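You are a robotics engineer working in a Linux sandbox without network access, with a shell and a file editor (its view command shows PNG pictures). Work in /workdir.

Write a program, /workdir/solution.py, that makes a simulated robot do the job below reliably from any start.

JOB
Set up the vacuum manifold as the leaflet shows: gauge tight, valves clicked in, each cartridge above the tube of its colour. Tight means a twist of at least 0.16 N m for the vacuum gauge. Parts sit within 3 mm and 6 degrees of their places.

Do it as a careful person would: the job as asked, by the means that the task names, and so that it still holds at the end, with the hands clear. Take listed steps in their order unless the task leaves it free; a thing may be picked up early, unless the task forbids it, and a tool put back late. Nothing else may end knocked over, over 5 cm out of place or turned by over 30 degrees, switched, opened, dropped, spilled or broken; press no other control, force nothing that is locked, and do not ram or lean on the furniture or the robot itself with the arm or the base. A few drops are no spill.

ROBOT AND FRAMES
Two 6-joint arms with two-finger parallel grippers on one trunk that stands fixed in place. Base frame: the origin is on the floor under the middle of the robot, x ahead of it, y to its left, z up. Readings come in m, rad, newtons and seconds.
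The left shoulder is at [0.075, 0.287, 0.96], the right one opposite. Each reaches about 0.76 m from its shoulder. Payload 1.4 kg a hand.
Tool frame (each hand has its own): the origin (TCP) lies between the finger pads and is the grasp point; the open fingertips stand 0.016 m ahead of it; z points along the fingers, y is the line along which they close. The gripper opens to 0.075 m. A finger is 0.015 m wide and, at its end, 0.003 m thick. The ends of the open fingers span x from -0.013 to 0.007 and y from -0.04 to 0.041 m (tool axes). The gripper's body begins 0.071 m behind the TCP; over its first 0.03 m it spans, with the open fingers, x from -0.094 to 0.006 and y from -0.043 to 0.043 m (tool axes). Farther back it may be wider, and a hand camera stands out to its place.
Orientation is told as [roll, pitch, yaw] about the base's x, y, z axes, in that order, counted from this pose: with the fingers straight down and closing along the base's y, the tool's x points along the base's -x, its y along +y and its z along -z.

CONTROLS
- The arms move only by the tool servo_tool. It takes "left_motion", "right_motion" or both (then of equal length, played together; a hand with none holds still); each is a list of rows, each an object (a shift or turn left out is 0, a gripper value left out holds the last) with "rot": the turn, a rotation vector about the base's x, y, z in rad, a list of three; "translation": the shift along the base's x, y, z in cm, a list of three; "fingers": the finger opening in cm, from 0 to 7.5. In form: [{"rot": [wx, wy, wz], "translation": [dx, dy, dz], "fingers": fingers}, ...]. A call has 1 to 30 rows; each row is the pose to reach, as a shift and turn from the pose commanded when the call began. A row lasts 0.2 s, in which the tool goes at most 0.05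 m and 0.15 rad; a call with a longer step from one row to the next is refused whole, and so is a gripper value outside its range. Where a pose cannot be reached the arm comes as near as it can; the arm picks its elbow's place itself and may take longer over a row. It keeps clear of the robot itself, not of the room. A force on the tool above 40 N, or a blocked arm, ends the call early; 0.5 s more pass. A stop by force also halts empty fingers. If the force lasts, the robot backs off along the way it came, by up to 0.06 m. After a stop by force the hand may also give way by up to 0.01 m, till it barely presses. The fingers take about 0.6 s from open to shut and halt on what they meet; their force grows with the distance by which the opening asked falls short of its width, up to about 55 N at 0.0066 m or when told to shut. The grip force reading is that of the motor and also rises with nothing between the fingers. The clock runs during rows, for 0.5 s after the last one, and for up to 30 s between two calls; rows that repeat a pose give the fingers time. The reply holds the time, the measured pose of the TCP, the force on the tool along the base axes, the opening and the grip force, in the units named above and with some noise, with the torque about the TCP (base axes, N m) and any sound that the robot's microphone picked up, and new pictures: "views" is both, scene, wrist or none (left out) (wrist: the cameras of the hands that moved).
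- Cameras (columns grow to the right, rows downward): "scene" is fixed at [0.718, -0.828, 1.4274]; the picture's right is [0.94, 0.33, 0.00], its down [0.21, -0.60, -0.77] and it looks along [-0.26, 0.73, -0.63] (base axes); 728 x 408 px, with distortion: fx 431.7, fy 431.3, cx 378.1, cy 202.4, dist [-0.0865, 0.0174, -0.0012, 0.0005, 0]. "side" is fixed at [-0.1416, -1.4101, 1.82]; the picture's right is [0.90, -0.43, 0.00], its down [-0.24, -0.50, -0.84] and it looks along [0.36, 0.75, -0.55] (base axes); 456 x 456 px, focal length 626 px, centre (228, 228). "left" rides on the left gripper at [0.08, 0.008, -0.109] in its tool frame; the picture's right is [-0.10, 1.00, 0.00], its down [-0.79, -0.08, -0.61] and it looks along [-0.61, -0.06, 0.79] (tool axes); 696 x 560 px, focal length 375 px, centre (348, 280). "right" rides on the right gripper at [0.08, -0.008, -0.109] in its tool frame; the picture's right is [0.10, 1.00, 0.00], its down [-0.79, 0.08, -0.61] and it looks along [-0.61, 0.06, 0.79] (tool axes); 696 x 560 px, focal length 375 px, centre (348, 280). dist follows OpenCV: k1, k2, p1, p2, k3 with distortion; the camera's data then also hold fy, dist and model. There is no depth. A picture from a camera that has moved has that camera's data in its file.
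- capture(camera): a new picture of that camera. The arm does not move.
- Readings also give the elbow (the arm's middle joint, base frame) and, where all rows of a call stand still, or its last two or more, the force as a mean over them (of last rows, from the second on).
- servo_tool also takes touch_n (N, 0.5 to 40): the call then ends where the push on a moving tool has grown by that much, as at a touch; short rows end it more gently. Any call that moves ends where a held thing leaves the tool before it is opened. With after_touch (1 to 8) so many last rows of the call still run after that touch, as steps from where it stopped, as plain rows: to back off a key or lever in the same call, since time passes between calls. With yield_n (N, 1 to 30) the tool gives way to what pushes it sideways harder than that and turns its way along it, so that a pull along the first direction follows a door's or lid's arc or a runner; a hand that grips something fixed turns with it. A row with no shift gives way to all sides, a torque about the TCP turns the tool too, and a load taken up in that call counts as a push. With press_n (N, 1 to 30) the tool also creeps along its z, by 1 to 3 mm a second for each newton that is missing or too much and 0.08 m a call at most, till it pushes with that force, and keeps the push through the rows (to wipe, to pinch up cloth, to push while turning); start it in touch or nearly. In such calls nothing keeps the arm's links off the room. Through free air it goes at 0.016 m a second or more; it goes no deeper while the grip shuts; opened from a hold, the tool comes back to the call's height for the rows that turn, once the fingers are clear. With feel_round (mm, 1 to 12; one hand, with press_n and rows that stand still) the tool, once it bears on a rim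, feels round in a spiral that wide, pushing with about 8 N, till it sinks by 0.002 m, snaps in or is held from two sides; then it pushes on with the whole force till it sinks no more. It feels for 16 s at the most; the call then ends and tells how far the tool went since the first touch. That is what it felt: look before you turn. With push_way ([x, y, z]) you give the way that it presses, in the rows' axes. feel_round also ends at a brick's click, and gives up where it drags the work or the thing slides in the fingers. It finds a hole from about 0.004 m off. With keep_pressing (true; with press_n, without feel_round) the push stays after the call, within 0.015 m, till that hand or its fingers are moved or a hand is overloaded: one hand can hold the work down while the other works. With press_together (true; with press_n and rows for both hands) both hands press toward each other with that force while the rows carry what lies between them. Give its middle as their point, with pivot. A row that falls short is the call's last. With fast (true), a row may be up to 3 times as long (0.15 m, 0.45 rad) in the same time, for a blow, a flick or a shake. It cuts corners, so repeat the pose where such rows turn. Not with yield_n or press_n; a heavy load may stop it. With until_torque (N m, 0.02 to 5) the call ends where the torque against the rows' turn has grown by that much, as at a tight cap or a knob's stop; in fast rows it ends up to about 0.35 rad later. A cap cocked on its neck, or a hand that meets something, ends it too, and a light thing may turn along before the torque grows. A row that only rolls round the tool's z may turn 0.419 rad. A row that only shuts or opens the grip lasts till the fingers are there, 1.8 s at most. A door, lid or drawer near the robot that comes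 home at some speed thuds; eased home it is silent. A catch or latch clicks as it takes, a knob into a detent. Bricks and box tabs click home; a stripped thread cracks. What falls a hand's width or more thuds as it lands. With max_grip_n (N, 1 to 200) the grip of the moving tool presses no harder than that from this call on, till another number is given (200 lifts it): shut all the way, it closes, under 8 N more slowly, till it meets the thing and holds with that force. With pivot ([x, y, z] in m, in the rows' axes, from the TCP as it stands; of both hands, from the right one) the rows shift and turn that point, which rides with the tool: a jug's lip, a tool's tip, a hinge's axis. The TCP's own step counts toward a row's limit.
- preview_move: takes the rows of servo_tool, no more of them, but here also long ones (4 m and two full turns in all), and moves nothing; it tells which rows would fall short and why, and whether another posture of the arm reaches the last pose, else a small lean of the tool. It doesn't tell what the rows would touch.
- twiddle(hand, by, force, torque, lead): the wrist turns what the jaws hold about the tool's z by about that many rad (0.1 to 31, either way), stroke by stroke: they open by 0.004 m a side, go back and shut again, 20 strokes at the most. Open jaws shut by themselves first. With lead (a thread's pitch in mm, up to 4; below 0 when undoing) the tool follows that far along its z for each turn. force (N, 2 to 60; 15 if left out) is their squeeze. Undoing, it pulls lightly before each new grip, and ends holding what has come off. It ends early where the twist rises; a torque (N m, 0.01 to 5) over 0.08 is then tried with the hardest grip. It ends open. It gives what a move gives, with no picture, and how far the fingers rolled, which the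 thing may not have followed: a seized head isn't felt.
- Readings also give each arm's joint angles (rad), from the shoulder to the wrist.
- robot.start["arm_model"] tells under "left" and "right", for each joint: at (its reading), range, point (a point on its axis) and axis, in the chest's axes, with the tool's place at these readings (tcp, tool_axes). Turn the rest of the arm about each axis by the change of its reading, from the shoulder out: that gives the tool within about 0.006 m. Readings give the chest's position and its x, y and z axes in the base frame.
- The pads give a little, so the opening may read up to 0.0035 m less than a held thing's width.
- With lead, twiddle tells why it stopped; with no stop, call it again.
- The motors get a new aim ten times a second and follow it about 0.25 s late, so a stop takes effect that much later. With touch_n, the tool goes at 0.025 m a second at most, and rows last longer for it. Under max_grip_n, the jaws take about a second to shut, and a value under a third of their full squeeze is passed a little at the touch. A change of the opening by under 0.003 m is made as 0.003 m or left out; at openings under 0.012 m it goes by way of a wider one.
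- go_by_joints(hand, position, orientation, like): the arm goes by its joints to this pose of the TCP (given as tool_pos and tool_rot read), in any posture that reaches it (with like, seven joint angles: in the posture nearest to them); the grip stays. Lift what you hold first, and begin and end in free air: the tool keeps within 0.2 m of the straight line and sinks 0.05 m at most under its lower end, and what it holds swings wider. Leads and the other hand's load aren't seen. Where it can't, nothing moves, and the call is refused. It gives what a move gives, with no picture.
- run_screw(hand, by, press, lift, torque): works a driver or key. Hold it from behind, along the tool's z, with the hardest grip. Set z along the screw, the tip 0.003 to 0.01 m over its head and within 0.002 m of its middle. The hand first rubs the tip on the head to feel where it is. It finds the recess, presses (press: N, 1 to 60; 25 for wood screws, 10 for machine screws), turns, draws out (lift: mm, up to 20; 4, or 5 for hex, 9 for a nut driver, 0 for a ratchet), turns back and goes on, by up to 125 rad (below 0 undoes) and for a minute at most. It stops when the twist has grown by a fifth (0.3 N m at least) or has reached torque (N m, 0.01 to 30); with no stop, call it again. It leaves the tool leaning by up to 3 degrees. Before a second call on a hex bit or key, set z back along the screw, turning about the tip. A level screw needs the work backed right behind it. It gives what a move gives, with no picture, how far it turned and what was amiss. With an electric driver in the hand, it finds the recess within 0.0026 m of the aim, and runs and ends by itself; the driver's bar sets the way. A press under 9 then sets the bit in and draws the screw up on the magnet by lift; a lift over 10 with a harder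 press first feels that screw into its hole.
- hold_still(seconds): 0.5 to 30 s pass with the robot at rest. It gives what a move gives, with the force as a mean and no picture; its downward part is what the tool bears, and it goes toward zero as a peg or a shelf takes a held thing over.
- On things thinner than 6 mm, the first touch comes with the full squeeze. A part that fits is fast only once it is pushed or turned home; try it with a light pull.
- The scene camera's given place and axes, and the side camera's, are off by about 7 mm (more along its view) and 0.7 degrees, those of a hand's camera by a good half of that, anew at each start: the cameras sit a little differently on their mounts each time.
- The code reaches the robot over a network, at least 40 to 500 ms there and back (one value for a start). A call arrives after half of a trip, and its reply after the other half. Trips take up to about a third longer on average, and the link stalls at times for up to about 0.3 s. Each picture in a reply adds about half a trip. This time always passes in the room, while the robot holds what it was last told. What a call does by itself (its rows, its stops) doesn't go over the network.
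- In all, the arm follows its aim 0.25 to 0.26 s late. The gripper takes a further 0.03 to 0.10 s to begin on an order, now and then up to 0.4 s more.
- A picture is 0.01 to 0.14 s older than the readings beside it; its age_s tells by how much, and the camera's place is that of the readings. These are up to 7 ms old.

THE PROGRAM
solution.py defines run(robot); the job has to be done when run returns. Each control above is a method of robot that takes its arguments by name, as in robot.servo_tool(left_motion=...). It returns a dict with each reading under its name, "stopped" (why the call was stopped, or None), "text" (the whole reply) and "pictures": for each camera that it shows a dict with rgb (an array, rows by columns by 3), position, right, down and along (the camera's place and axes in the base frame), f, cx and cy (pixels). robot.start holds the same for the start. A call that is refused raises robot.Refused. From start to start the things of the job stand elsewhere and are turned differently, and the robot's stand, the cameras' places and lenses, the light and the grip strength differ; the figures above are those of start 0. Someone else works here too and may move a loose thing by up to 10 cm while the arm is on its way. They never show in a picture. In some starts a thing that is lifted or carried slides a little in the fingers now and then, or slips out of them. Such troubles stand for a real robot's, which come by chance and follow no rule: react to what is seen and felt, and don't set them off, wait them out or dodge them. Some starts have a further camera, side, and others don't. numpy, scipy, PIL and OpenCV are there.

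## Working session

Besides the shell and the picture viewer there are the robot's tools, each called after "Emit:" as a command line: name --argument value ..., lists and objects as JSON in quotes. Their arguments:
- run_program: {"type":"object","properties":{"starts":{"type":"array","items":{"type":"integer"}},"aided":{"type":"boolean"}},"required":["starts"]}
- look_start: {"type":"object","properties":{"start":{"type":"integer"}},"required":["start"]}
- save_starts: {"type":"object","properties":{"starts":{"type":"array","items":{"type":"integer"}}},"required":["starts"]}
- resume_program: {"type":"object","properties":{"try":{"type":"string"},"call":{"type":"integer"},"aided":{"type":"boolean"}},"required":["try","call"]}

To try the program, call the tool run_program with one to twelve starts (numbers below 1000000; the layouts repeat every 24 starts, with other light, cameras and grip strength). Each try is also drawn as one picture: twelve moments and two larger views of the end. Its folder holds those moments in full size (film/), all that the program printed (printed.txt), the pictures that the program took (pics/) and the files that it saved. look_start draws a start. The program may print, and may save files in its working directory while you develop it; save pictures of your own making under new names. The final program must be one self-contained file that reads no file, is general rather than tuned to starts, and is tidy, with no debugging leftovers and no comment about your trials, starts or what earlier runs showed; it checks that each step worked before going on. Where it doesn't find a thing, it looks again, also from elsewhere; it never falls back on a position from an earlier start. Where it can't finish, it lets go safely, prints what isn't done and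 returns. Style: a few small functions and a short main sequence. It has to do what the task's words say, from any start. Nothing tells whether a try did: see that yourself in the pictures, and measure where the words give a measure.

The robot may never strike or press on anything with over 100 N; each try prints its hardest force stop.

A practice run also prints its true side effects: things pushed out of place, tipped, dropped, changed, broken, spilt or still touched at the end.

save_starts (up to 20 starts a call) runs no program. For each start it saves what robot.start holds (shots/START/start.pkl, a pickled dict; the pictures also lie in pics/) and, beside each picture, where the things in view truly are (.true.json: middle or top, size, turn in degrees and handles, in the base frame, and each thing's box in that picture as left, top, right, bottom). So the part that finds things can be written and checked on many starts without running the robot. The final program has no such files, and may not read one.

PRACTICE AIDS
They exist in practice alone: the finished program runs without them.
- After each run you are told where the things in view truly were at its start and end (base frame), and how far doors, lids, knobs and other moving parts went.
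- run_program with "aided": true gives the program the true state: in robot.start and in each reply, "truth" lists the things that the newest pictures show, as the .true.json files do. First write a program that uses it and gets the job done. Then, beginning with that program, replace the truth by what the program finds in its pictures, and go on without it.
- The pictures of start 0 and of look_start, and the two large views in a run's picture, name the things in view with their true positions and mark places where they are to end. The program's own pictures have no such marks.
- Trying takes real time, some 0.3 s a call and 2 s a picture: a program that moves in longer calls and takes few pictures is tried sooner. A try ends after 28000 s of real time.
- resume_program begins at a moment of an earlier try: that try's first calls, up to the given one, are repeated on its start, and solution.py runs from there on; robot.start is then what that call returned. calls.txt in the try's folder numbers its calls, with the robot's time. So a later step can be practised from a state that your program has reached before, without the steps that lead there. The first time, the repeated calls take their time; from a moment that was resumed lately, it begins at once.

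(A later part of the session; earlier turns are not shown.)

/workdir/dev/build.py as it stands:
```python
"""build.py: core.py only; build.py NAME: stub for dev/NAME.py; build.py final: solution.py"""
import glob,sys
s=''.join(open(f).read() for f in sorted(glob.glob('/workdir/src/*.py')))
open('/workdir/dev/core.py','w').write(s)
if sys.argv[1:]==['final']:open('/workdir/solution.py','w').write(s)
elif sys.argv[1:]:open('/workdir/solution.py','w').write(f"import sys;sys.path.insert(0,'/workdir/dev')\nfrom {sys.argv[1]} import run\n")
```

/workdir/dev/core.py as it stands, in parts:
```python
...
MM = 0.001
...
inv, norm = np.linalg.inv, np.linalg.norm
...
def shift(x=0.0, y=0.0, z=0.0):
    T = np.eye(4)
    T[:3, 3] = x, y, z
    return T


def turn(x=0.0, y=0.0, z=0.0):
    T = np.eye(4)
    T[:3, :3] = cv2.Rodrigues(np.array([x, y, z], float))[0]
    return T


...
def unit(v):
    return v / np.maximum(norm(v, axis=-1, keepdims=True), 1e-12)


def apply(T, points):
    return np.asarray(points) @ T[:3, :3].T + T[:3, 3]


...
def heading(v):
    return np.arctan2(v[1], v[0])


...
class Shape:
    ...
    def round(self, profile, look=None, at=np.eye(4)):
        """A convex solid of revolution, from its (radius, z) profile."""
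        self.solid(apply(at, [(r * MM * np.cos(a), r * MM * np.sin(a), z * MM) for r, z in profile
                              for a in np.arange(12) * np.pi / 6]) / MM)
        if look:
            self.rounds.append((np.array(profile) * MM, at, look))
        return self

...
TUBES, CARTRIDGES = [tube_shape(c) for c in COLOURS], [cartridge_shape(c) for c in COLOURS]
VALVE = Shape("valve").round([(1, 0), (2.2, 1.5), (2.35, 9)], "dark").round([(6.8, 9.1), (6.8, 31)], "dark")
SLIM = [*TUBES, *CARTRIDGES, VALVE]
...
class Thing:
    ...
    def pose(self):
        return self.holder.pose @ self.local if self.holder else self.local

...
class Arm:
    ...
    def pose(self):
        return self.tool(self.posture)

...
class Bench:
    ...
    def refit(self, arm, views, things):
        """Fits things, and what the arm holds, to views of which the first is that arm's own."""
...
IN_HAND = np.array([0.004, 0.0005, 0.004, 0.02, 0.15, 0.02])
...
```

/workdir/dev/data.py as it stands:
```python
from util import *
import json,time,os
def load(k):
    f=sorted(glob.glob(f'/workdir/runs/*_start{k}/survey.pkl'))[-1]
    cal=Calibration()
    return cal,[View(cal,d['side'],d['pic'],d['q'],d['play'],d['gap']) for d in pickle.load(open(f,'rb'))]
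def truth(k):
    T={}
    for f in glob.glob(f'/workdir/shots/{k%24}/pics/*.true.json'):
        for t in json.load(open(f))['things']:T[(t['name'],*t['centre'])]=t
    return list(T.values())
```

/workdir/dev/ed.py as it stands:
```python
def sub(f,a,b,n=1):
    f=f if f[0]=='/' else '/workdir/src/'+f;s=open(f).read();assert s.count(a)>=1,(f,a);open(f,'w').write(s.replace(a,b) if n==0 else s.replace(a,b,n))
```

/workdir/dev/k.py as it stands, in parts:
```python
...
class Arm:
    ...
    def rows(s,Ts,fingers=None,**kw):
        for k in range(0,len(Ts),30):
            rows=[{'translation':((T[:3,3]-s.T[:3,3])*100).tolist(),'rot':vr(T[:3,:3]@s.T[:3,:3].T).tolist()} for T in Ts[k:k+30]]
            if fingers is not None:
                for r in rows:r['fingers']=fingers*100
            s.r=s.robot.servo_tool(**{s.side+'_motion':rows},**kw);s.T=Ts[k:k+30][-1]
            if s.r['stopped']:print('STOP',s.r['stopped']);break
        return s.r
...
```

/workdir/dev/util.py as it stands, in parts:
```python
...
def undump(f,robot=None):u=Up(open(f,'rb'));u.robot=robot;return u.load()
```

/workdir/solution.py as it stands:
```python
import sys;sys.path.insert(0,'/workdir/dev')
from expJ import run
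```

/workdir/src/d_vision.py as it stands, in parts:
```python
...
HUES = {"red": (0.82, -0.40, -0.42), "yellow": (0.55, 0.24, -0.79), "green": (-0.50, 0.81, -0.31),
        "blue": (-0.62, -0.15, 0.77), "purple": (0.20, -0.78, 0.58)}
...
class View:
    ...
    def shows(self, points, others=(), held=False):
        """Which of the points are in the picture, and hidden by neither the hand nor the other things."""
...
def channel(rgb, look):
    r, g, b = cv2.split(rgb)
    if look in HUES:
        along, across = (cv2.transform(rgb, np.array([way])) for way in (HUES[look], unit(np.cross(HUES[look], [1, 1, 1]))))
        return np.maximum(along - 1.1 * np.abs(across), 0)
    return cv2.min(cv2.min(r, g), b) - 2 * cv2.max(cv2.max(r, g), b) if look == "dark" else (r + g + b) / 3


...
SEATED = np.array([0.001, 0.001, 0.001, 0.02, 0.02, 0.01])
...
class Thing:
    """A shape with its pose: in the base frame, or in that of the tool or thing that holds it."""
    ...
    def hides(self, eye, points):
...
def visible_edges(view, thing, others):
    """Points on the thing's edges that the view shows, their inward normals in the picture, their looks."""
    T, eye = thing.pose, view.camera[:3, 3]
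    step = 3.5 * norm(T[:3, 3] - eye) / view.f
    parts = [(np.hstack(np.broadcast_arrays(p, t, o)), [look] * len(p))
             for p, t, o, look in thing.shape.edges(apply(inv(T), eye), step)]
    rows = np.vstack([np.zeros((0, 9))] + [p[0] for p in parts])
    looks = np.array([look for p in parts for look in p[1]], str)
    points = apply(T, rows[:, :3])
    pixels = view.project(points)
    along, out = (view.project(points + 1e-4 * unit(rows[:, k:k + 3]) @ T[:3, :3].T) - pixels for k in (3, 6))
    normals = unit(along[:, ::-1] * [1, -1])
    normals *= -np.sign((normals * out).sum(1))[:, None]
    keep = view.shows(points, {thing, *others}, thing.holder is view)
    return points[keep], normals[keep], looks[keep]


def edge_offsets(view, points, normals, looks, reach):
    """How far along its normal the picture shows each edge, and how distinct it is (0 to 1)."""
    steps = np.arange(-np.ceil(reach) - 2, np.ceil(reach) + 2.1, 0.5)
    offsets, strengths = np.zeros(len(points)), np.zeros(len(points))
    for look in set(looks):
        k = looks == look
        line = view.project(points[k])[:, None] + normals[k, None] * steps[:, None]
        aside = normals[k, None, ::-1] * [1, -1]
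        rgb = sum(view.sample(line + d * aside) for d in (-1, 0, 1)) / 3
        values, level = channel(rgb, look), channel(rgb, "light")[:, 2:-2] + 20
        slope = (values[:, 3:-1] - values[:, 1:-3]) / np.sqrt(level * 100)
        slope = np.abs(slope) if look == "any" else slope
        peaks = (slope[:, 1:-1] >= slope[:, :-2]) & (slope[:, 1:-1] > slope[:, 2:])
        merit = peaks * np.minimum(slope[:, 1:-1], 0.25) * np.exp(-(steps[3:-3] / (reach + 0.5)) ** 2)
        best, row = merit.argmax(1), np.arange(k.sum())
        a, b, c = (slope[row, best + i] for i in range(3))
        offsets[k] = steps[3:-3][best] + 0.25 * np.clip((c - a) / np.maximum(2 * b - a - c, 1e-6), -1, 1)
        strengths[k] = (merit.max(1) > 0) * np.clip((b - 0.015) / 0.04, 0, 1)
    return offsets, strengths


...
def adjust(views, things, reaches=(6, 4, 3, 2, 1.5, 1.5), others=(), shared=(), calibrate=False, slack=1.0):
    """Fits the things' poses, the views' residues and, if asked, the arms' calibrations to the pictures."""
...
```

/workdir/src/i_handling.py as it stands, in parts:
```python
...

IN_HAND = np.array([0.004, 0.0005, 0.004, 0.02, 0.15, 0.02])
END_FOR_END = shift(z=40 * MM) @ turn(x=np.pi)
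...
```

View /workdir/v/a.png

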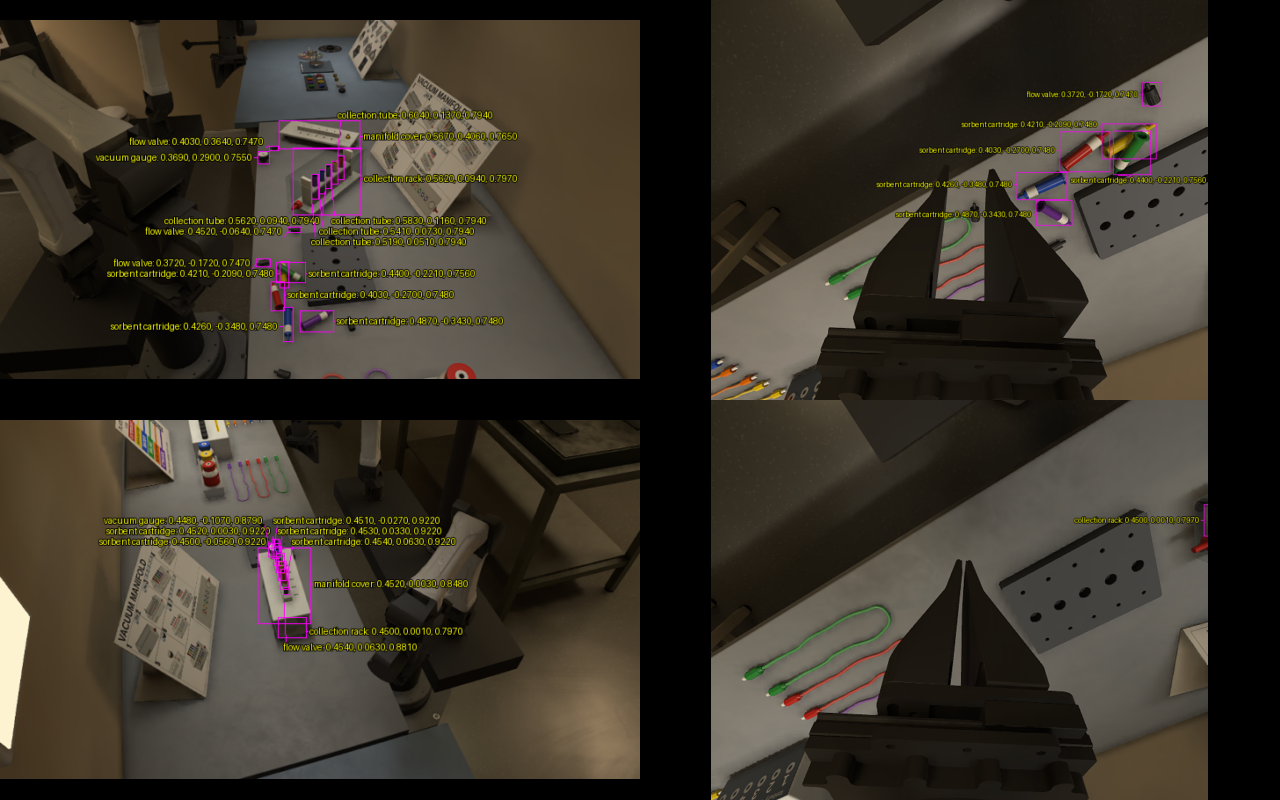

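```bash
cd /workdir/dev; cat > inhand.py <<'E'
"""single view in-hand fit against the following two-view fit; matches of seated / absent parts"""
from data import *
import re
core.log=lambda *a,**k:0
if len(sys.argv)>1:core.IN_HAND[:]=eval(sys.argv[1])
E={};M={}
for r in sys.argv[2:] or ('031_start1','031_start4','031_start7'):
    L=[(int(m[1]),m[2],l) for l in open(f'/workdir/runs/{r}/log.txt') if (m:=re.match(r'\[(\d+) [^]]*\] (in hand|line up|seated)',l))]
    for (n,k,l),(n2,k2,_) in zip(L,L[1:]+L[:1]):
        if k=='in hand' and k2=='line up':
            b,arm,views,things,tr=undump(f'/workdir/runs/{r}/fit{n:04d}.pkl');p=arm.held
            if p.shape not in SLIM:continue
            plan=p.local;p.doubt=core.IN_HAND;b.refit(arm,views,things);one=p.local;m1=p.match
            b,arm,views,things,tr=undump(f'/workdir/runs/{r}/fit{n2:04d}.pkl');p=arm.held;p.local=one;p.doubt=core.IN_HAND;b.refit(arm,views,things);two=p.local
            b.refit(arm,views,things);b.refit(arm,views,things);three=p.local
            E.setdefault(p.shape.name.split()[-1],[]).append([*(norm((x-three)[:3,3])/MM for x in(plan,one,two)),*(np.degrees(norm(np.cross(x[:3,2],three[:3,2]))) for x in(plan,one,two)),m1,p.match])
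        if k=='seated' and 'tube' in l:
            b,arm,views,things,tr=undump(f'/workdir/runs/{r}/fit{n:04d}.pkl');p=things[-1];b.refit(arm,views,things);m=p.match
            k=TUBES.index(p.shape);q=Thing(TUBES[(k+1)%5],p.local@shift(30*MM),SEATED,p.holder);adjust(views,[q],(12,8,5,3,2,1.5),b.things)
            w=Thing(TUBES[(k+1)%5],p.local,SEATED,p.holder);adjust(views,[w],(12,8,5,3,2,1.5),[t for t in b.things if t is not p])
            M.setdefault(p.shape.name,[]).append('%.2f/%.2f/%.2f'%(m,q.match,w.match))
for k,e in E.items():print(k,len(e),'mean',np.mean(e,0).round(2),'max',np.max(e,0).round(1)[:6],'min',np.min(e,0).round(2)[6:])
for k,m in M.items():print(k,*m)
E
export OMP_NUM_THREADS=1; python3 inhand.py; python3 - <<'E'
from ed import sub
sub('d_vision.py','''        values, level = channel(rgb, look), channel(rgb, "light")[:, 2:-2] + 20
        slope = (values[:, 3:-1] - values[:, 1:-3]) / np.sqrt(level * 100)
        slope = np.abs(slope) if look == "any" else slope
''','''        values, level = channel(rgb, look), channel(rgb, "light") + 20
        slope, contrast = ((v[:, 3:-1] - v[:, 1:-3]) / np.sqrt(level[:, 2:-2] * 100) for v in (values, level))
        if look == "any":
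            slope = np.abs(slope)
        if look in HUES:
            tinting = cv2.filter2D(values / level, -1, np.array([[-1, -1, 0, 0, 0, 0, 0, 1, 1]]), borderType=cv2.BORDER_REPLICATE)
            slope += 0.3 * np.abs(contrast) * np.clip(tinting[:, 2:-2] / 0.2, 0, 1)
''')
E
python3 build.py; python3 inhand.py & python3 inhand.py "[.0015,.0005,.0015,.02,.05,.02]" > t.txt; wait; cat t.txt
```

```text
tube 17 mean [4.07 2.85 0.42 1.05 2.42 0.34 0.75 0.67] max [9.9 8.7 1.7 2.3 6.9 1.5] min [0.55 0.41]
valve 10 mean [2.6  1.42 0.53 2.01 2.43 0.75 0.85 0.83] max [ 6.2  5.4  3.1 11.1 10.3  6. ] min [0.61 0.65]
cartridge 5 mean [2.82 3.08 0.53 1.38 1.44 0.29 0.7  0.48] max [5.4 5.3 1.4 2.4 2.7 0.7] min [0.5  0.41]
red tube 0.68/0.01/0.05 0.74/0.00/0.08 0.79/0.01/0.17
yellow tube 0.81/0.00/0.00 0.72/0.00/0.00 0.84/0.00/0.03
green tube 0.38/0.00/0.00 0.32/0.00/0.00 0.37/0.07/0.18
blue tube 0.36/0.00/0.04 0.18/0.00/0.01 0.63/0.00/0.01 0.28/0.00/0.00 0.34/0.00/0.00
purple tube 0.35/0.02/0.13 0.34/0.00/0.08 0.27/0.00/0.05
tube 17 mean [3.61 1.72 0.32 1.11 2.04 0.34 0.84 0.82] max [9.6 5.3 2.6 2.2 6.5 3.1] min [0.68 0.65]
valve 10 mean [2.61 1.4  0.49 1.97 2.36 0.76 0.85 0.83] max [ 6.2  5.4  3.1 11.1 10.3  6. ] min [0.61 0.65]
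cartridge 5 mean [3.11 4.28 1.81 1.03 2.33 0.91 0.77 0.51] max [5.7 8.1 8.4 2.4 3.3 4.1] min [0.63 0.45]
red tube 0.84/0.03/0.20 0.94/0.03/0.28 0.92/0.02/0.38
yellow tube 0.91/0.00/0.00 0.84/0.00/0.00 0.89/0.00/0.02
green tube 0.48/0.00/0.00 0.52/0.00/0.00 0.49/0.06/0.19
blue tube 0.54/0.00/0.05 0.46/0.00/0.00 0.84/0.00/0.02 0.47/0.00/0.00 0.65/0.00/0.03
purple tube 0.47/0.05/0.17 0.46/0.00/0.12 0.47/0.00/0.13
tube 17 mean [3.55 1.87 0.32 1.05 1.53 0.54 0.81 0.82] max [9.6 3.8 0.7 2.3 3.7 2. ] min [0.6  0.65]
valve 10 mean [2.46 1.01 0.29 1.19 1.46 0.42 0.85 0.83] max [6.2 2.3 0.8 3.5 4.8 1.5] min [0.56 0.67]
cartridge 5 mean [3.16 3.12 0.67 1.05 1.46 0.17 0.73 0.5 ] max [5.7 5.5 1.8 2.4 3.1 0.4] min [0.54 0.43]
red tube 0.84/0.03/0.20 0.94/0.03/0.28 0.92/0.02/0.38
yellow tube 0.91/0.00/0.00 0.84/0.00/0.00 0.89/0.00/0.02
green tube 0.48/0.00/0.00 0.52/0.00/0.00 0.49/0.06/0.19
blue tube 0.54/0.00/0.05 0.46/0.00/0.00 0.84/0.00/0.02 0.47/0.00/0.00 0.65/0.00/0.03
purple tube 0.47/0.05/0.17 0.46/0.00/0.12 0.47/0.00/0.13
```

```bash
cd /workdir/dev; cat > t.py <<'E'
from data import *
out=[]
for k in range(24):
    cal,B=undump(f'x{k}.pkl');T=[t for t in truth(k) if t['name']=='flow valve'];c=[t for t in truth(k) if 'rack' in t['name']][0];r=[t for t in B if t.shape is RACK][0]
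    dy=(np.radians(c['yaw'])-heading(r.pose[:3,0])+np.pi/2)%np.pi-np.pi/2
    G=shift(*c['centre'])@turn(z=dy)@shift(*-r.centre)
    row=[]
    for t in T:
        v=min((v for v in B if v.shape is VALVE),key=lambda v:norm(apply(G,v.centre)-t['centre']))
        d=apply(G,apply(v.pose,[0,0,.02]))-t['centre'];z=(G@v.pose)[:3,2]
        row.append('%d/%.0f/%.0f'%((np.degrees(heading(z))-t['yaw']+180)%360-180,d@z/MM,norm(d)/MM))
    print(k,*row)
E
OMP_NUM_THREADS=1 python3 t.py
```

```text
0 -179/6/6 179/4/4 179/3/3
1 -179/3/3 -179/6/6 -90/4/4
2 179/5/5 -179/2/2 179/4/4
3 -179/4/4 -179/3/4 -179/4/4
4 179/7/8 179/6/6 179/6/6
5 176/2/2 179/5/5 -179/4/4
6 0/-5/5 -153/5/5 -179/5/5
7 -179/7/7 -179/7/7 -179/3/4
8 179/8/8 -179/2/2 -179/3/3
9 -179/3/4 -178/1/2 179/3/4
10 -179/7/7 179/3/4 -179/2/3
11 179/7/7 179/4/5 89/3/3
12 -178/1/2 -178/5/6 -178/6/6
13 -179/4/4 179/3/5 179/7/8
14 179/5/5 179/6/6 -90/5/5
15 -179/4/4 179/5/5 179/8/8
16 -179/5/6 179/4/5 -179/4/4
17 179/7/7 -178/6/6 -179/3/3
18 179/5/5 -179/2/3 179/7/7
19 179/6/6 -90/4/4 -179/3/3
20 179/5/5 179/3/3 179/5/5
21 -179/3/3 -179/5/5 179/6/6
22 -179/5/5 -179/3/3 179/3/3
23 179/5/5 -179/5/5 -179/4/4
```

```bash
cd /workdir/dev; python3 - <<'E'
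from ed import sub
sub('d_vision.py','''    keep = view.shows(points, {thing, *others}, thing.holder is view)
''','''    keep = view.shows(points, {thing, *others}, thing.holder is view)
    if thing.shape is VALVE:
        keep &= ~thing.hides(eye, points + 0.04 * unit(points - eye) + 0.7 * MM * unit(rows[:, 6:]) @ T[:3, :3].T)
''')
sub('i_handling.py','IN_HAND = np.array([0.004, 0.0005, 0.004, 0.02, 0.15, 0.02])','IN_HAND = np.array([0.002, 0.0005, 0.002, 0.02, 0.06, 0.02])')
E
python3 build.py; cat > flip.py <<'E'
from data import *
import re
core.log=lambda *a,**k:0
for r in sys.argv[1:]:
    L=[(int(m[1]),m[2]) for l in open(f'/workdir/runs/{r}/log.txt') if (m:=re.match(r'\[(\d+) [^]]*\] (in hand|line up|spot|seated)',l))]
    for n,k in L:
        b,arm,views,things,tr=undump(f'/workdir/runs/{r}/fit{n:04d}.pkl');p=arm.held or things[-1]
        if p.shape is not VALVE or p.mounted:continue
        if arm.held:p.doubt=IN_HAND
        b.refit(arm,views,things)
        if arm.held:p.holder=views[0]
        o=[t for t in b.things if t is not p];w=Thing(VALVE,p.local@END_FOR_END,p.doubt,p.holder);adjust(views,[w],(10,7,4,2,1.5),o,slack=3)
        print('\n'*(k=='spot')+'%d %s %.2f(%d) %.2f(%d) dip %.1f'%(n,k,p.match,p.seen,w.match,w.seen,unit(p.centre-views[0].camera[:3,3])@p.pose[:3,2]),end=' | ')
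E
OMP_NUM_THREADS=1 python3 flip.py 031_start1 031_start4 031_start7
```

```text
340 spot 1.00(33) 1.00(36) dip -0.8 | 345 in hand 0.84(40) 0.83(54) dip -0.9 | 351 line up 0.78(82) 0.66(101) dip -0.9 | 
377 spot 1.00(47) 0.90(54) dip -0.7 | 
425 spot 1.00(48) 0.98(59) dip -0.8 | 
483 spot 0.94(32) 0.79(40) dip -0.8 | 
533 spot 1.00(55) 0.75(52) dip 0.2 | 
589 spot 0.92(49) 0.76(54) dip -0.7 | 594 in hand 0.61(37) 0.61(47) dip -0.9 | 599 line up 0.63(37) 0.70(46) dip -0.9 | 603 line up 0.66(37) 0.70(46) dip -1.0 | 625 line up 0.64(63) 0.79(69) dip -1.0 | 629 line up 0.67(53) 0.55(57) dip -0.9 | 632 line up 0.77(52) 0.78(53) dip -0.9 | 
654 spot 0.99(54) 0.80(61) dip -0.5 | 
708 spot 1.00(53) 0.76(56) dip 0.2 | 714 in hand 0.94(55) 0.67(51) dip 0.2 | 719 line up 0.90(84) 0.62(77) dip 0.3 | 
745 spot 1.00(43) 1.00(55) dip -0.9 | 752 in hand 0.84(40) 0.83(52) dip -0.9 | 759 line up 0.72(71) 0.58(80) dip -0.9 | 
773 spot 1.00(60) 0.77(55) dip 0.2 | 780 in hand 0.98(66) 0.72(66) dip 0.1 | 785 line up 1.00(94) 0.77(85) dip 0.0 | 
113 spot 0.91(45) 0.97(58) dip -0.8 | 
115 spot 1.00(58) 0.70(58) dip -0.1 | 
117 spot 1.00(44) 0.98(56) dip -0.9 | 
119 spot 0.98(61) 0.72(61) dip 0.0 | 
121 spot 0.92(61) 0.86(51) dip 0.7 | 126 in hand 0.97(63) 0.93(49) dip 0.7 | 
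464 spot 1.00(60) 0.73(61) dip 0.0 | 
522 spot 0.99(61) 0.76(60) dip -0.1 | 527 in hand 0.95(71) 0.74(67) dip -0.0 | 532 line up 0.99(105) 0.78(102) dip -0.0 | 553 line up 0.98(106) 0.78(98) dip -0.0 | 573 line up 1.00(106) 0.78(102) dip -0.0 | 
609 spot 0.99(47) 0.81(56) dip -0.8 | 615 in hand 0.84(31) 0.82(40) dip -0.9 | 621 line up 0.79(60) 0.70(73) dip -1.0 | 
646 spot 1.00(44) 0.98(59) dip -0.9 | 652 in hand 0.94(55) 0.95(66) dip -0.9 | 659 line up 0.79(79) 0.74(95) dip -0.9 | 
683 spot 1.00(61) 0.80(58) dip 0.2 | 690 in hand 0.98(63) 0.77(58) dip 0.3 | 696 line up 1.00(87) 0.79(83) dip 0.3 | 
721 spot 0.98(46) 0.98(54) dip -0.8 | 
723 spot 0.95(44) 0.97(58) dip -0.9 | 730 in hand 0.78(52) 0.80(64) dip -0.9 | 736 line up 0.66(68) 0.72(83) dip -0.9 | 
79 spot 1.00(62) 0.75(58) dip 0.2 | 84 in hand 0.99(69) 0.75(61) dip 0.3 | 
92 spot 0.97(61) 0.76(54) dip 0.4 | 97 in hand 0.92(57) 0.70(49) dip 0.5 | 
```

```bash
cd /workdir; wc -l src/*.py; cat src/a_geometry.py src/e_arms.py src/f_room.py
```

```text
  145 src/a_geometry.py
  114 src/b_shapes.py
   86 src/c_parts.py
  326 src/d_vision.py
   58 src/d_vision2.py
   76 src/d_vision3.py
  179 src/e_arms.py
   77 src/f_room.py
  124 src/g_grasp.py
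  138 src/h_bench.py
  310 src/i_handling.py
  191 src/j_job.py
 1824 total
"""Sets up the vacuum manifold with both arms, guided by the hand cameras."""
import itertools
from collections import Counter, namedtuple
from contextlib import suppress
from functools import cached_property, partial
from operator import itemgetter

import cv2
import numpy as np
from scipy.sparse.csgraph import dijkstra
from scipy.spatial import ConvexHull
from scipy.spatial.distance import cdist
from scipy.spatial.transform import Rotation

MM = 0.001
TABLE = 0.74
UP = np.array([0.0, 0.0, 1.0])
inv, norm = np.linalg.inv, np.linalg.norm


# ---------------------------------------------------------------- poses

def shift(x=0.0, y=0.0, z=0.0):
    T = np.eye(4)
    T[:3, 3] = x, y, z
    return T


def turn(x=0.0, y=0.0, z=0.0):
    T = np.eye(4)
    T[:3, :3] = cv2.Rodrigues(np.array([x, y, z], float))[0]
    return T


def frame(x_axis, z_axis, origin):
    z = unit(z_axis)
    y = unit(np.cross(z, x_axis))
    T = shift(*origin)
    T[:3, :3] = np.column_stack([np.cross(y, z), y, z])
    return T


def unit(v):
    return v / np.maximum(norm(v, axis=-1, keepdims=True), 1e-12)


def apply(T, points):
    return np.asarray(points) @ T[:3, :3].T + T[:3, 3]


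def rotvec(T):
    return Rotation.from_matrix(T[:3, :3]).as_rotvec()


def nudge(six):
    return shift(*six[:3]) @ turn(*six[3:])


def blend(A, B, part):
    origin = A[:3, 3] + part * (B[:3, 3] - A[:3, 3])
    return shift(*origin) @ turn(*part * rotvec(B @ inv(A))) @ shift(*-A[:3, 3]) @ A


def adjoint(T):
    """Turns a small motion (shift, turn) in the axes of T into one in the base frame."""
    R = T[:3, :3]
    return np.block([[R, np.cross(T[:3, 3], R.T).T], [np.zeros((3, 3)), R]])


def heading(v):
    return np.arctan2(v[1], v[0])


# ---------------------------------------------------------------- kinematics

SIGN = {"left": 1, "right": -1}
LOWER = np.array([-2.583, -1.535, 0.30, -1.535, 0.035, -2.059])
UPPER = np.array([3.019, 2.059, 3.054, 1.535, 3.106, 2.059])
STIFFNESS = np.array([80.0, 80.0, 80.0, 10.0, 10.0, 10.0])
UPPER_ARM, FOREARM, WRIST, HAND = 0.264, (0.245, 0.06), 0.074, (0.044, 0.1663)
LINK_MASSES = ((1, 1.4, (0, 0, 0.13)), (2, 1.0, (0.12, 0, 0.055)), (3, 0.45, (0, 0, -0.05)),
               (4, 0.4, (0, 0, -0.02)), (6, 0.75, (-0.035, 0, -0.09)))
DOWN = np.diag([-1.0, 1.0, -1.0, 1.0])


def shoulder(side):
    return np.array([0.06, 0.3 * SIGN[side], 0.96])


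def links(side, q):
    """The frames of the six joints and of the tool."""
    s, half = SIGN[side], np.pi / 2
    steps = (shift(*shoulder(side)) @ turn(z=-s * q[0]), shift(x=0.02) @ turn(y=q[1]),
             shift(z=UPPER_ARM) @ turn(y=q[2] - half), shift(FOREARM[0], 0, FOREARM[1]) @ turn(y=q[3] - half),
             shift(z=-WRIST) @ turn(x=s * (q[4] - half)), turn(z=s * q[5]), shift(-HAND[0], 0, -HAND[1]) @ DOWN)
    return list(itertools.accumulate(steps, np.matmul))


def forward(side, q):
    return links(side, q)[-1]


def inverse(side, T):
    """The joint angles for a tool pose, or None where it is out of reach."""
    s = SIGN[side]
    w = T[:3, 3] - HAND[0] * T[:3, 0] - HAND[1] * T[:3, 2] - shoulder(side)
    M = turn(z=-heading(w)) @ T @ DOWN
    pitch = np.arctan2(M[0, 2], M[2, 2])
    r, z = np.hypot(w[0], w[1]) - 0.02 + WRIST * np.sin(pitch), w[2] + WRIST * np.cos(pitch)
    a, b = UPPER_ARM, np.hypot(*FOREARM)
    cosine = (r * r + z * z - a * a - b * b) / (2 * a * b)
    if abs(cosine) > 1:
        return None
    bend = np.arccos(cosine)
    q2 = np.arctan2(r, z) - np.arctan2(b * np.sin(bend), a + b * cosine)
    q3 = bend + heading(FOREARM)
    return np.array([-s * heading(w), q2, q3, pitch - q2 - q3 + np.pi,
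                     np.pi / 2 - s * np.arcsin(np.clip(M[1, 2], -1, 1)), s * np.arctan2(M[1, 0], M[1, 1])])


def screws(side, q):
    """The motion (shift at the base's origin, turn) that each joint gives; one column a joint."""
    s, frames = SIGN[side], links(side, q)
    local = ((0, 0, -s), (0, 1, 0), (0, 1, 0), (0, 1, 0), (s, 0, 0), (0, 0, s))
    axes = np.array([T[:3, :3] @ axis for T, axis in zip(frames, local)])
    return np.hstack([np.cross([T[:3, 3] for T in frames[:6]], axes), axes]).T


def torques(side, q, force, point):
    return screws(side, q).T @ np.r_[force, np.cross(point, force)]


def gravity(side, q):
    frames, S, load = links(side, q), screws(side, q), np.zeros(6)
    for link, mass, centre in LINK_MASSES:
        x, y, _ = apply(frames[link], centre)
        load[:link + 1] += 9.81 * mass * (S.T @ [0, 0, -1, -y, x, 0])[:link + 1]
    return load


def joint_readings(side, reply):
    """The joint angles of a reply, made finer by the tool's position."""
    q = np.delete(reply[side + "_joint angles"], 2)
    tip, S = forward(side, q)[:3, 3], screws(side, q)
    return q + np.linalg.lstsq(S[:3] + np.cross(S[3:].T, tip).T, reply[side + "_tool_pos"] - tip, rcond=None)[0]


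# ---------------------------------------------------------------- arms

OPEN = 0.075
DITHER = np.array([0.5, 1, -1, 1, 1, 1])
WEIGHTS = {RACK: 2.0, COVER: 3.3, GAUGE: 0.6}
MOST_LAG, MOST_TURN_LAG = 0.135, 0.43


class Trouble(Exception):
    """A step didn't go as it should."""


class NoWay(Trouble):
    """The arm can't do it from where it is, or with the grip that it has."""


class Astray(Trouble):
    """Something isn't where it was thought to be."""


class Arm:
    """One arm. Its aim and its readings q are motor angles; a posture is the joints' true angles."""

    def __init__(self, robot, side, calibration):
        self.robot, self.side, self.calibration = robot, side, calibration
        self.aim, self.opening, self.held = joint_readings(side, robot.start), OPEN, None
        self.residue, self.droop, self.bias, self.heard = np.zeros(6), np.zeros(6), np.zeros(6), ""
        self.read(robot.start)

    def read(self, reply):
        self.reply, self.q, self.gap = reply, joint_readings(self.side, reply), reply[self.side + "_finger_gap"]
        self.play = np.clip((self.aim - self.q) / 0.002, -1, 1)
        self.terms = error_terms(self.side, self.q, self.play)

    @property
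    def error(self):
        return self.calibration.error(self.side, self.terms) + self.residue

    @property
    def posture(self):
        return self.q + self.error

    @property
    def pose(self):
        return self.tool(self.posture)

    def tool(self, posture):
        return self.calibration.stand() @ forward(self.side, posture)

    def solve(self, pose):
        """The posture for a tool pose, or None where it is out of reach."""
        posture = inverse(self.side, inv(self.calibration.stand()) @ pose)
        return posture if posture is not None and self.leeway(posture).min() > 0 else None

    def reach(self, pose):
        if (posture := self.solve(pose)) is None:
            raise NoWay(f"the {self.side} arm can't reach that far")
        return posture

    def leeway(self, posture):
        """How far each motor is from its stops."""
        q = posture - self.error
        return np.minimum(q - LOWER, UPPER - q) - 0.02

    def give(self, posture, force, point):
        """How far the motors have to be aimed beyond a posture to push with a force at a point of the tool."""
        return torques(self.side, posture, force, apply(self.tool(posture), point)) / STIFFNESS

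    def aim_for(self, posture, push=None):
        """The aim at which the arm bears its load in a posture, and pushes with a force at a point."""
        self.bias = self.droop + (self.give(posture, *push) if push else 0)
        if self.held:
            middle = apply(self.held.local, self.held.shape.bounds.mean(0))
            self.bias = self.bias + self.give(posture, WEIGHTS.get(self.held.shape, 0) * UP, middle)
        return posture - self.calibration.error(self.side, error_terms(self.side, posture, np.zeros(6))) - self.residue + self.bias

    def body(self, posture, gap):
        frames = self.calibration.stand() @ np.array(links(self.side, posture))
        things = [Thing(FINGERS[s], frames[6] @ shift(y=s * gap / 2)) for s in (1, -1)]
        return things + [Thing(shape, frames[link]) for link, shape in LINKS.items()]

    def play_rows(self, aims, look=False, **options):
        """Runs the motors through a list of aims, a row each."""
        for first in range(0, len(aims), 30):
            start, part = forward(self.side, self.aim), np.clip(aims[first:first + 30], LOWER, UPPER)
            rows = [{"translation": (100 * (T - start)[:3, 3]).tolist(), "rot": rotvec(T @ inv(start)).tolist(),
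                     "fingers": 100 * self.opening} for T in (forward(self.side, aim) for aim in part)]
            try:
                reply = self.robot.servo_tool(views="wrist" if look else "none", **{self.side + "_motion": rows}, **options)
            except self.robot.Refused as refusal:
                raise NoWay(str(refusal)) from refusal
            self.aim = joint_readings(self.side, reply) if reply["stopped"] else part[-1]
            self.heard += reply["text"]
            self.read(reply)
            if reply["stopped"]:
                self.droop = self.bias = np.zeros(6)
            if (part := self.held) and self.gap < 3 * MM:
                part.lose()
                part.local, self.held, self.opening = shift(*part.centre[:2]) @ resting(part.shape), None, 20 * MM
                raise Astray(f"the {part.shape.name} has slipped out of the hand")
            if reply["stopped"]:
                raise Astray(f"the {self.side} arm was stopped: {reply['stopped']}")

    def follow(self, postures):
        """Swings through postures that have free room between them."""
        self.droop = self.residue = np.zeros(6)
        self.play_rows(paced(self.side, [self.aim] + [self.aim_for(posture) for posture in postures]))

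    def glide(self, *poses, calm=True, push=None, step=8 * MM):
        """Moves the tool along straight lines. A fading shiver at the end frees the joints from their friction."""
        path = []
        for A, B in zip([self.tool(self.aim - self.bias + self.error), *poses], poses):
            count = int(max(norm((B - A)[:3, 3]), 0.06 * norm(rotvec(B @ inv(A)))) / step) + 1
            path += [self.reach(blend(A, B, (k + 1) / count)) for k in range(count)]
        aims = spaced(self.side, [self.aim] + [self.aim_for(posture, push) for posture in path], 32 * MM)
        if calm:
            swings = np.r_[np.full(len(aims), 0.01), np.linspace(0.016, 0.005, 10), 0]
            aims = [aims[min(k, len(aims) - 1)] + DITHER * swing * (-1) ** k for k, swing in enumerate(swings)]
        self.play_rows(aims)

    def settle(self, pose, within=2 * MM):
        """Brings the tool to a pose in free air, and learns how the arm droops there."""
        for _ in range(3):
            self.glide(pose)
            log("  settle", (self.pose - pose)[:3, 3] / MM)
            if norm((self.pose - pose)[:3, 3]) < within:
                return
            self.droop = self.droop + 0.5 * (self.reach(pose) - self.posture)

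    def strength(self, pose, point):
        """The greatest force with which a point of the tool can press down there."""
        posture = self.reach(pose)
        for force in range(34, 0, -1):
            aim = posture + self.give(posture, -force * UP, point)
            lag = inv(pose) @ self.tool(aim)
            if norm(lag[:3, 3]) < MOST_LAG and norm(rotvec(lag)) < MOST_TURN_LAG and self.leeway(aim).min() > 0:
                return force
        return 0

    def press(self, point, force):
        """Presses straight down with a point of the tool, and eases off again."""
        posture, ramp = self.posture, np.linspace(2, min(force, self.strength(self.pose, point)), int(force / 3) + 2)
        aims = [self.aim_for(posture, (-newtons * UP, point)) for newtons in np.r_[ramp, ramp[-1], ramp[-1], ramp[::-1], 2]]
        log("  press", ramp[-1])
        self.play_rows(spaced(self.side, [self.aim] + aims, 32 * MM))

    def grip(self, opening, force=200):
        self.opening = min(opening, OPEN)
        self.play_rows([self.aim] * (2 if opening else 4), max_grip_n=force)

    def look(self):
        self.play_rows([self.aim], look=True)
        view = View(self.calibration, self.side, self.reply["pictures"][self.side], self.q, self.play, self.gap)
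        view.residue = self.residue
        view.update()
        return view


def row_counts(side, path, step):
    """How many rows it takes to get to each of the aims of a path."""
    poses = [forward(side, q) for q in path]
    return np.cumsum([0] + [max(norm((B - A)[:3, 3]), 0.27 * norm(rotvec(B @ inv(A))), 1e-9) / step
                            for A, B in zip(poses, poses[1:])])


def spaced(side, path, step):
    """The aims after the first, with more between those that lie too far apart."""
    counts = np.ceil(np.diff(row_counts(side, path, step))).astype(int)
    return [q for a, b, count in zip(path, path[1:], counts) for q in np.linspace(a, b, count + 1)[1:]]


def paced(side, corners):
    """Aims along the corners, a row apart, with a gentle start and end."""
    path = np.vstack([corners[0]] + [np.linspace(a, b, 13)[1:] for a, b in zip(corners, corners[1:])])
    rows = row_counts(side, path, 35 * MM)
    pace = np.minimum(1, 0.35 * np.minimum(count := np.arange(1, np.ceil(rows[-1]) + 3), count[::-1]))
    return np.column_stack([np.interp(np.cumsum(pace) / pace.sum() * rows[-1], rows, joint) for joint in path.T])


# ---------------------------------------------------------------- free room

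FURNITURE = [Thing(Shape().box((100, 1200), (-1200, 1200), (0, 736)), np.eye(4)),
             Thing(Shape().box((-200, 135), (-240, 240), (0, 990)), np.eye(4)),
             Thing(Shape().box((450, 800), (-900, -590), (0, 950)), np.eye(4))]
UNSEEN = Thing(Shape().box((250, 800), (-560, 560), (0, 855)), np.eye(4))


class Room:
    """What stands in one arm's way; squeeze is how far the arm may brush into the outlines of things."""

    def __init__(self, arm, things, other_arm, squeeze):
        self.arm, self.things = arm, things + other_arm
        self.spare = np.r_[np.full(len(things), -squeeze), np.full(len(other_arm), 30 * MM)]
        self.boxes = np.array([extent(apply(thing.pose, list(itertools.product(*thing.shape.bounds.T)))) for thing in self.things])

    def gaps(self, posture, gap, load=None):
        """The arm's distance from each of the things, up to 15 mm; load is what it holds."""
        body, gaps, reach = self.arm.body(posture, gap), np.full(len(self.things), 15 * MM), 15 * MM + self.spare
        if load:
            body.append(Thing(load.shape, body[2].pose @ load.local))
        for piece in body:
            points = apply(piece.pose, piece.shape.skin)
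            low, high = extent(points)
            for k in np.flatnonzero(np.maximum(low - self.boxes[:, 1], self.boxes[:, 0] - high).max(1) < reach):
                gaps[k] = min(gaps[k], self.things[k].distance(points, reach[k]).min() - self.spare[k])
        return gaps

    def route(self, goal):
        """Postures that lead freely to the goal: a short way through some random ones."""
        arm, random = self.arm, np.random.default_rng(0)
        gaps = partial(self.gaps, gap=max(arm.gap, arm.opening), load=arm.held)
        ends, levers = np.array([arm.posture, goal]), np.array([0.5, 0.5, 0.4, 0.25, 0.2, 0.12])
        needs = np.array([gaps(end) - 2 * MM for end in ends])
        if (needs[1][self.spare > 0] < 0).any():
            raise NoWay(f"the other arm is in the way of the {arm.side} one")

        def free(posture):
            need = (needs + 0.1 * norm((posture - ends) * levers, axis=1)[:, None]).min(0).clip(max=13 * MM)
            return (gaps(posture) > need).all()

        def open_way(a, b):
            count = int(np.abs((b - a) * levers).sum() / (20 * MM)) + 2
            return all(free(a + part * (b - a)) for part in random.permutation(np.arange(1, count) / count))

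        lifted = (arm.solve(shift(z=height) @ arm.tool(end)) for end in ends for height in (0.03, 0.06, 0.09, 0.12, 0.16))
        raised = (np.r_[end[0], q, end[4:]] for end in ends for q in ((0.1, 1.8, 1.4), (0.3, 1.5, 1.3), (0.2, 1.5, 0.8)))
        midway = (blend(*map(arm.tool, ends), part) for part in np.linspace(0, 1, 5))
        high = (arm.solve(shift(z=height - pose[2, 3]) @ pose) for pose in midway for height in (0.95, 1.02, 1.09))
        nodes, known = [*ends, *(node for node in (*lifted, *raised, *high) if node is not None and free(node))], {}
        for spread in 0, 0.03, 0.05, 0.08, 0.12:
            for part in random.uniform(-0.2, 1.2, 40 if spread else 0).clip(0, 1):
                node = ends[0] + part * (ends[1] - ends[0]) + spread * (random.normal(size=6) * 0.6 - (0, 0.8, 0.5, 0, 0, 0)) / levers
                if arm.leeway(node).min() > 0.05 and free(node):
                    nodes.append(node)
            lengths = cdist(*[np.array(nodes) * levers] * 2) + 0.01
            for _ in range(400):
                for edge in (edge for edge in known if not known[edge]):
                    lengths[edge] = lengths[edge[::-1]] = np.inf
                before, way = dijkstra(lengths, indices=1, return_predecessors=True)[1], [0]
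                while before[way[-1]] >= 0:
                    way.append(before[way[-1]])
                for edge in zip(way, way[1:]):
                    known[edge] = known.get(edge) or open_way(nodes[edge[0]], nodes[edge[1]])
                    if not known[edge]:
                        break
                else:
                    if way[-1] == 1:
                        return [nodes[k] for k in way[1:]]
                    break
        raise NoWay(f"the {arm.side} arm finds no free way")


def extent(points):
    return points.min(0), points.max(0)
```

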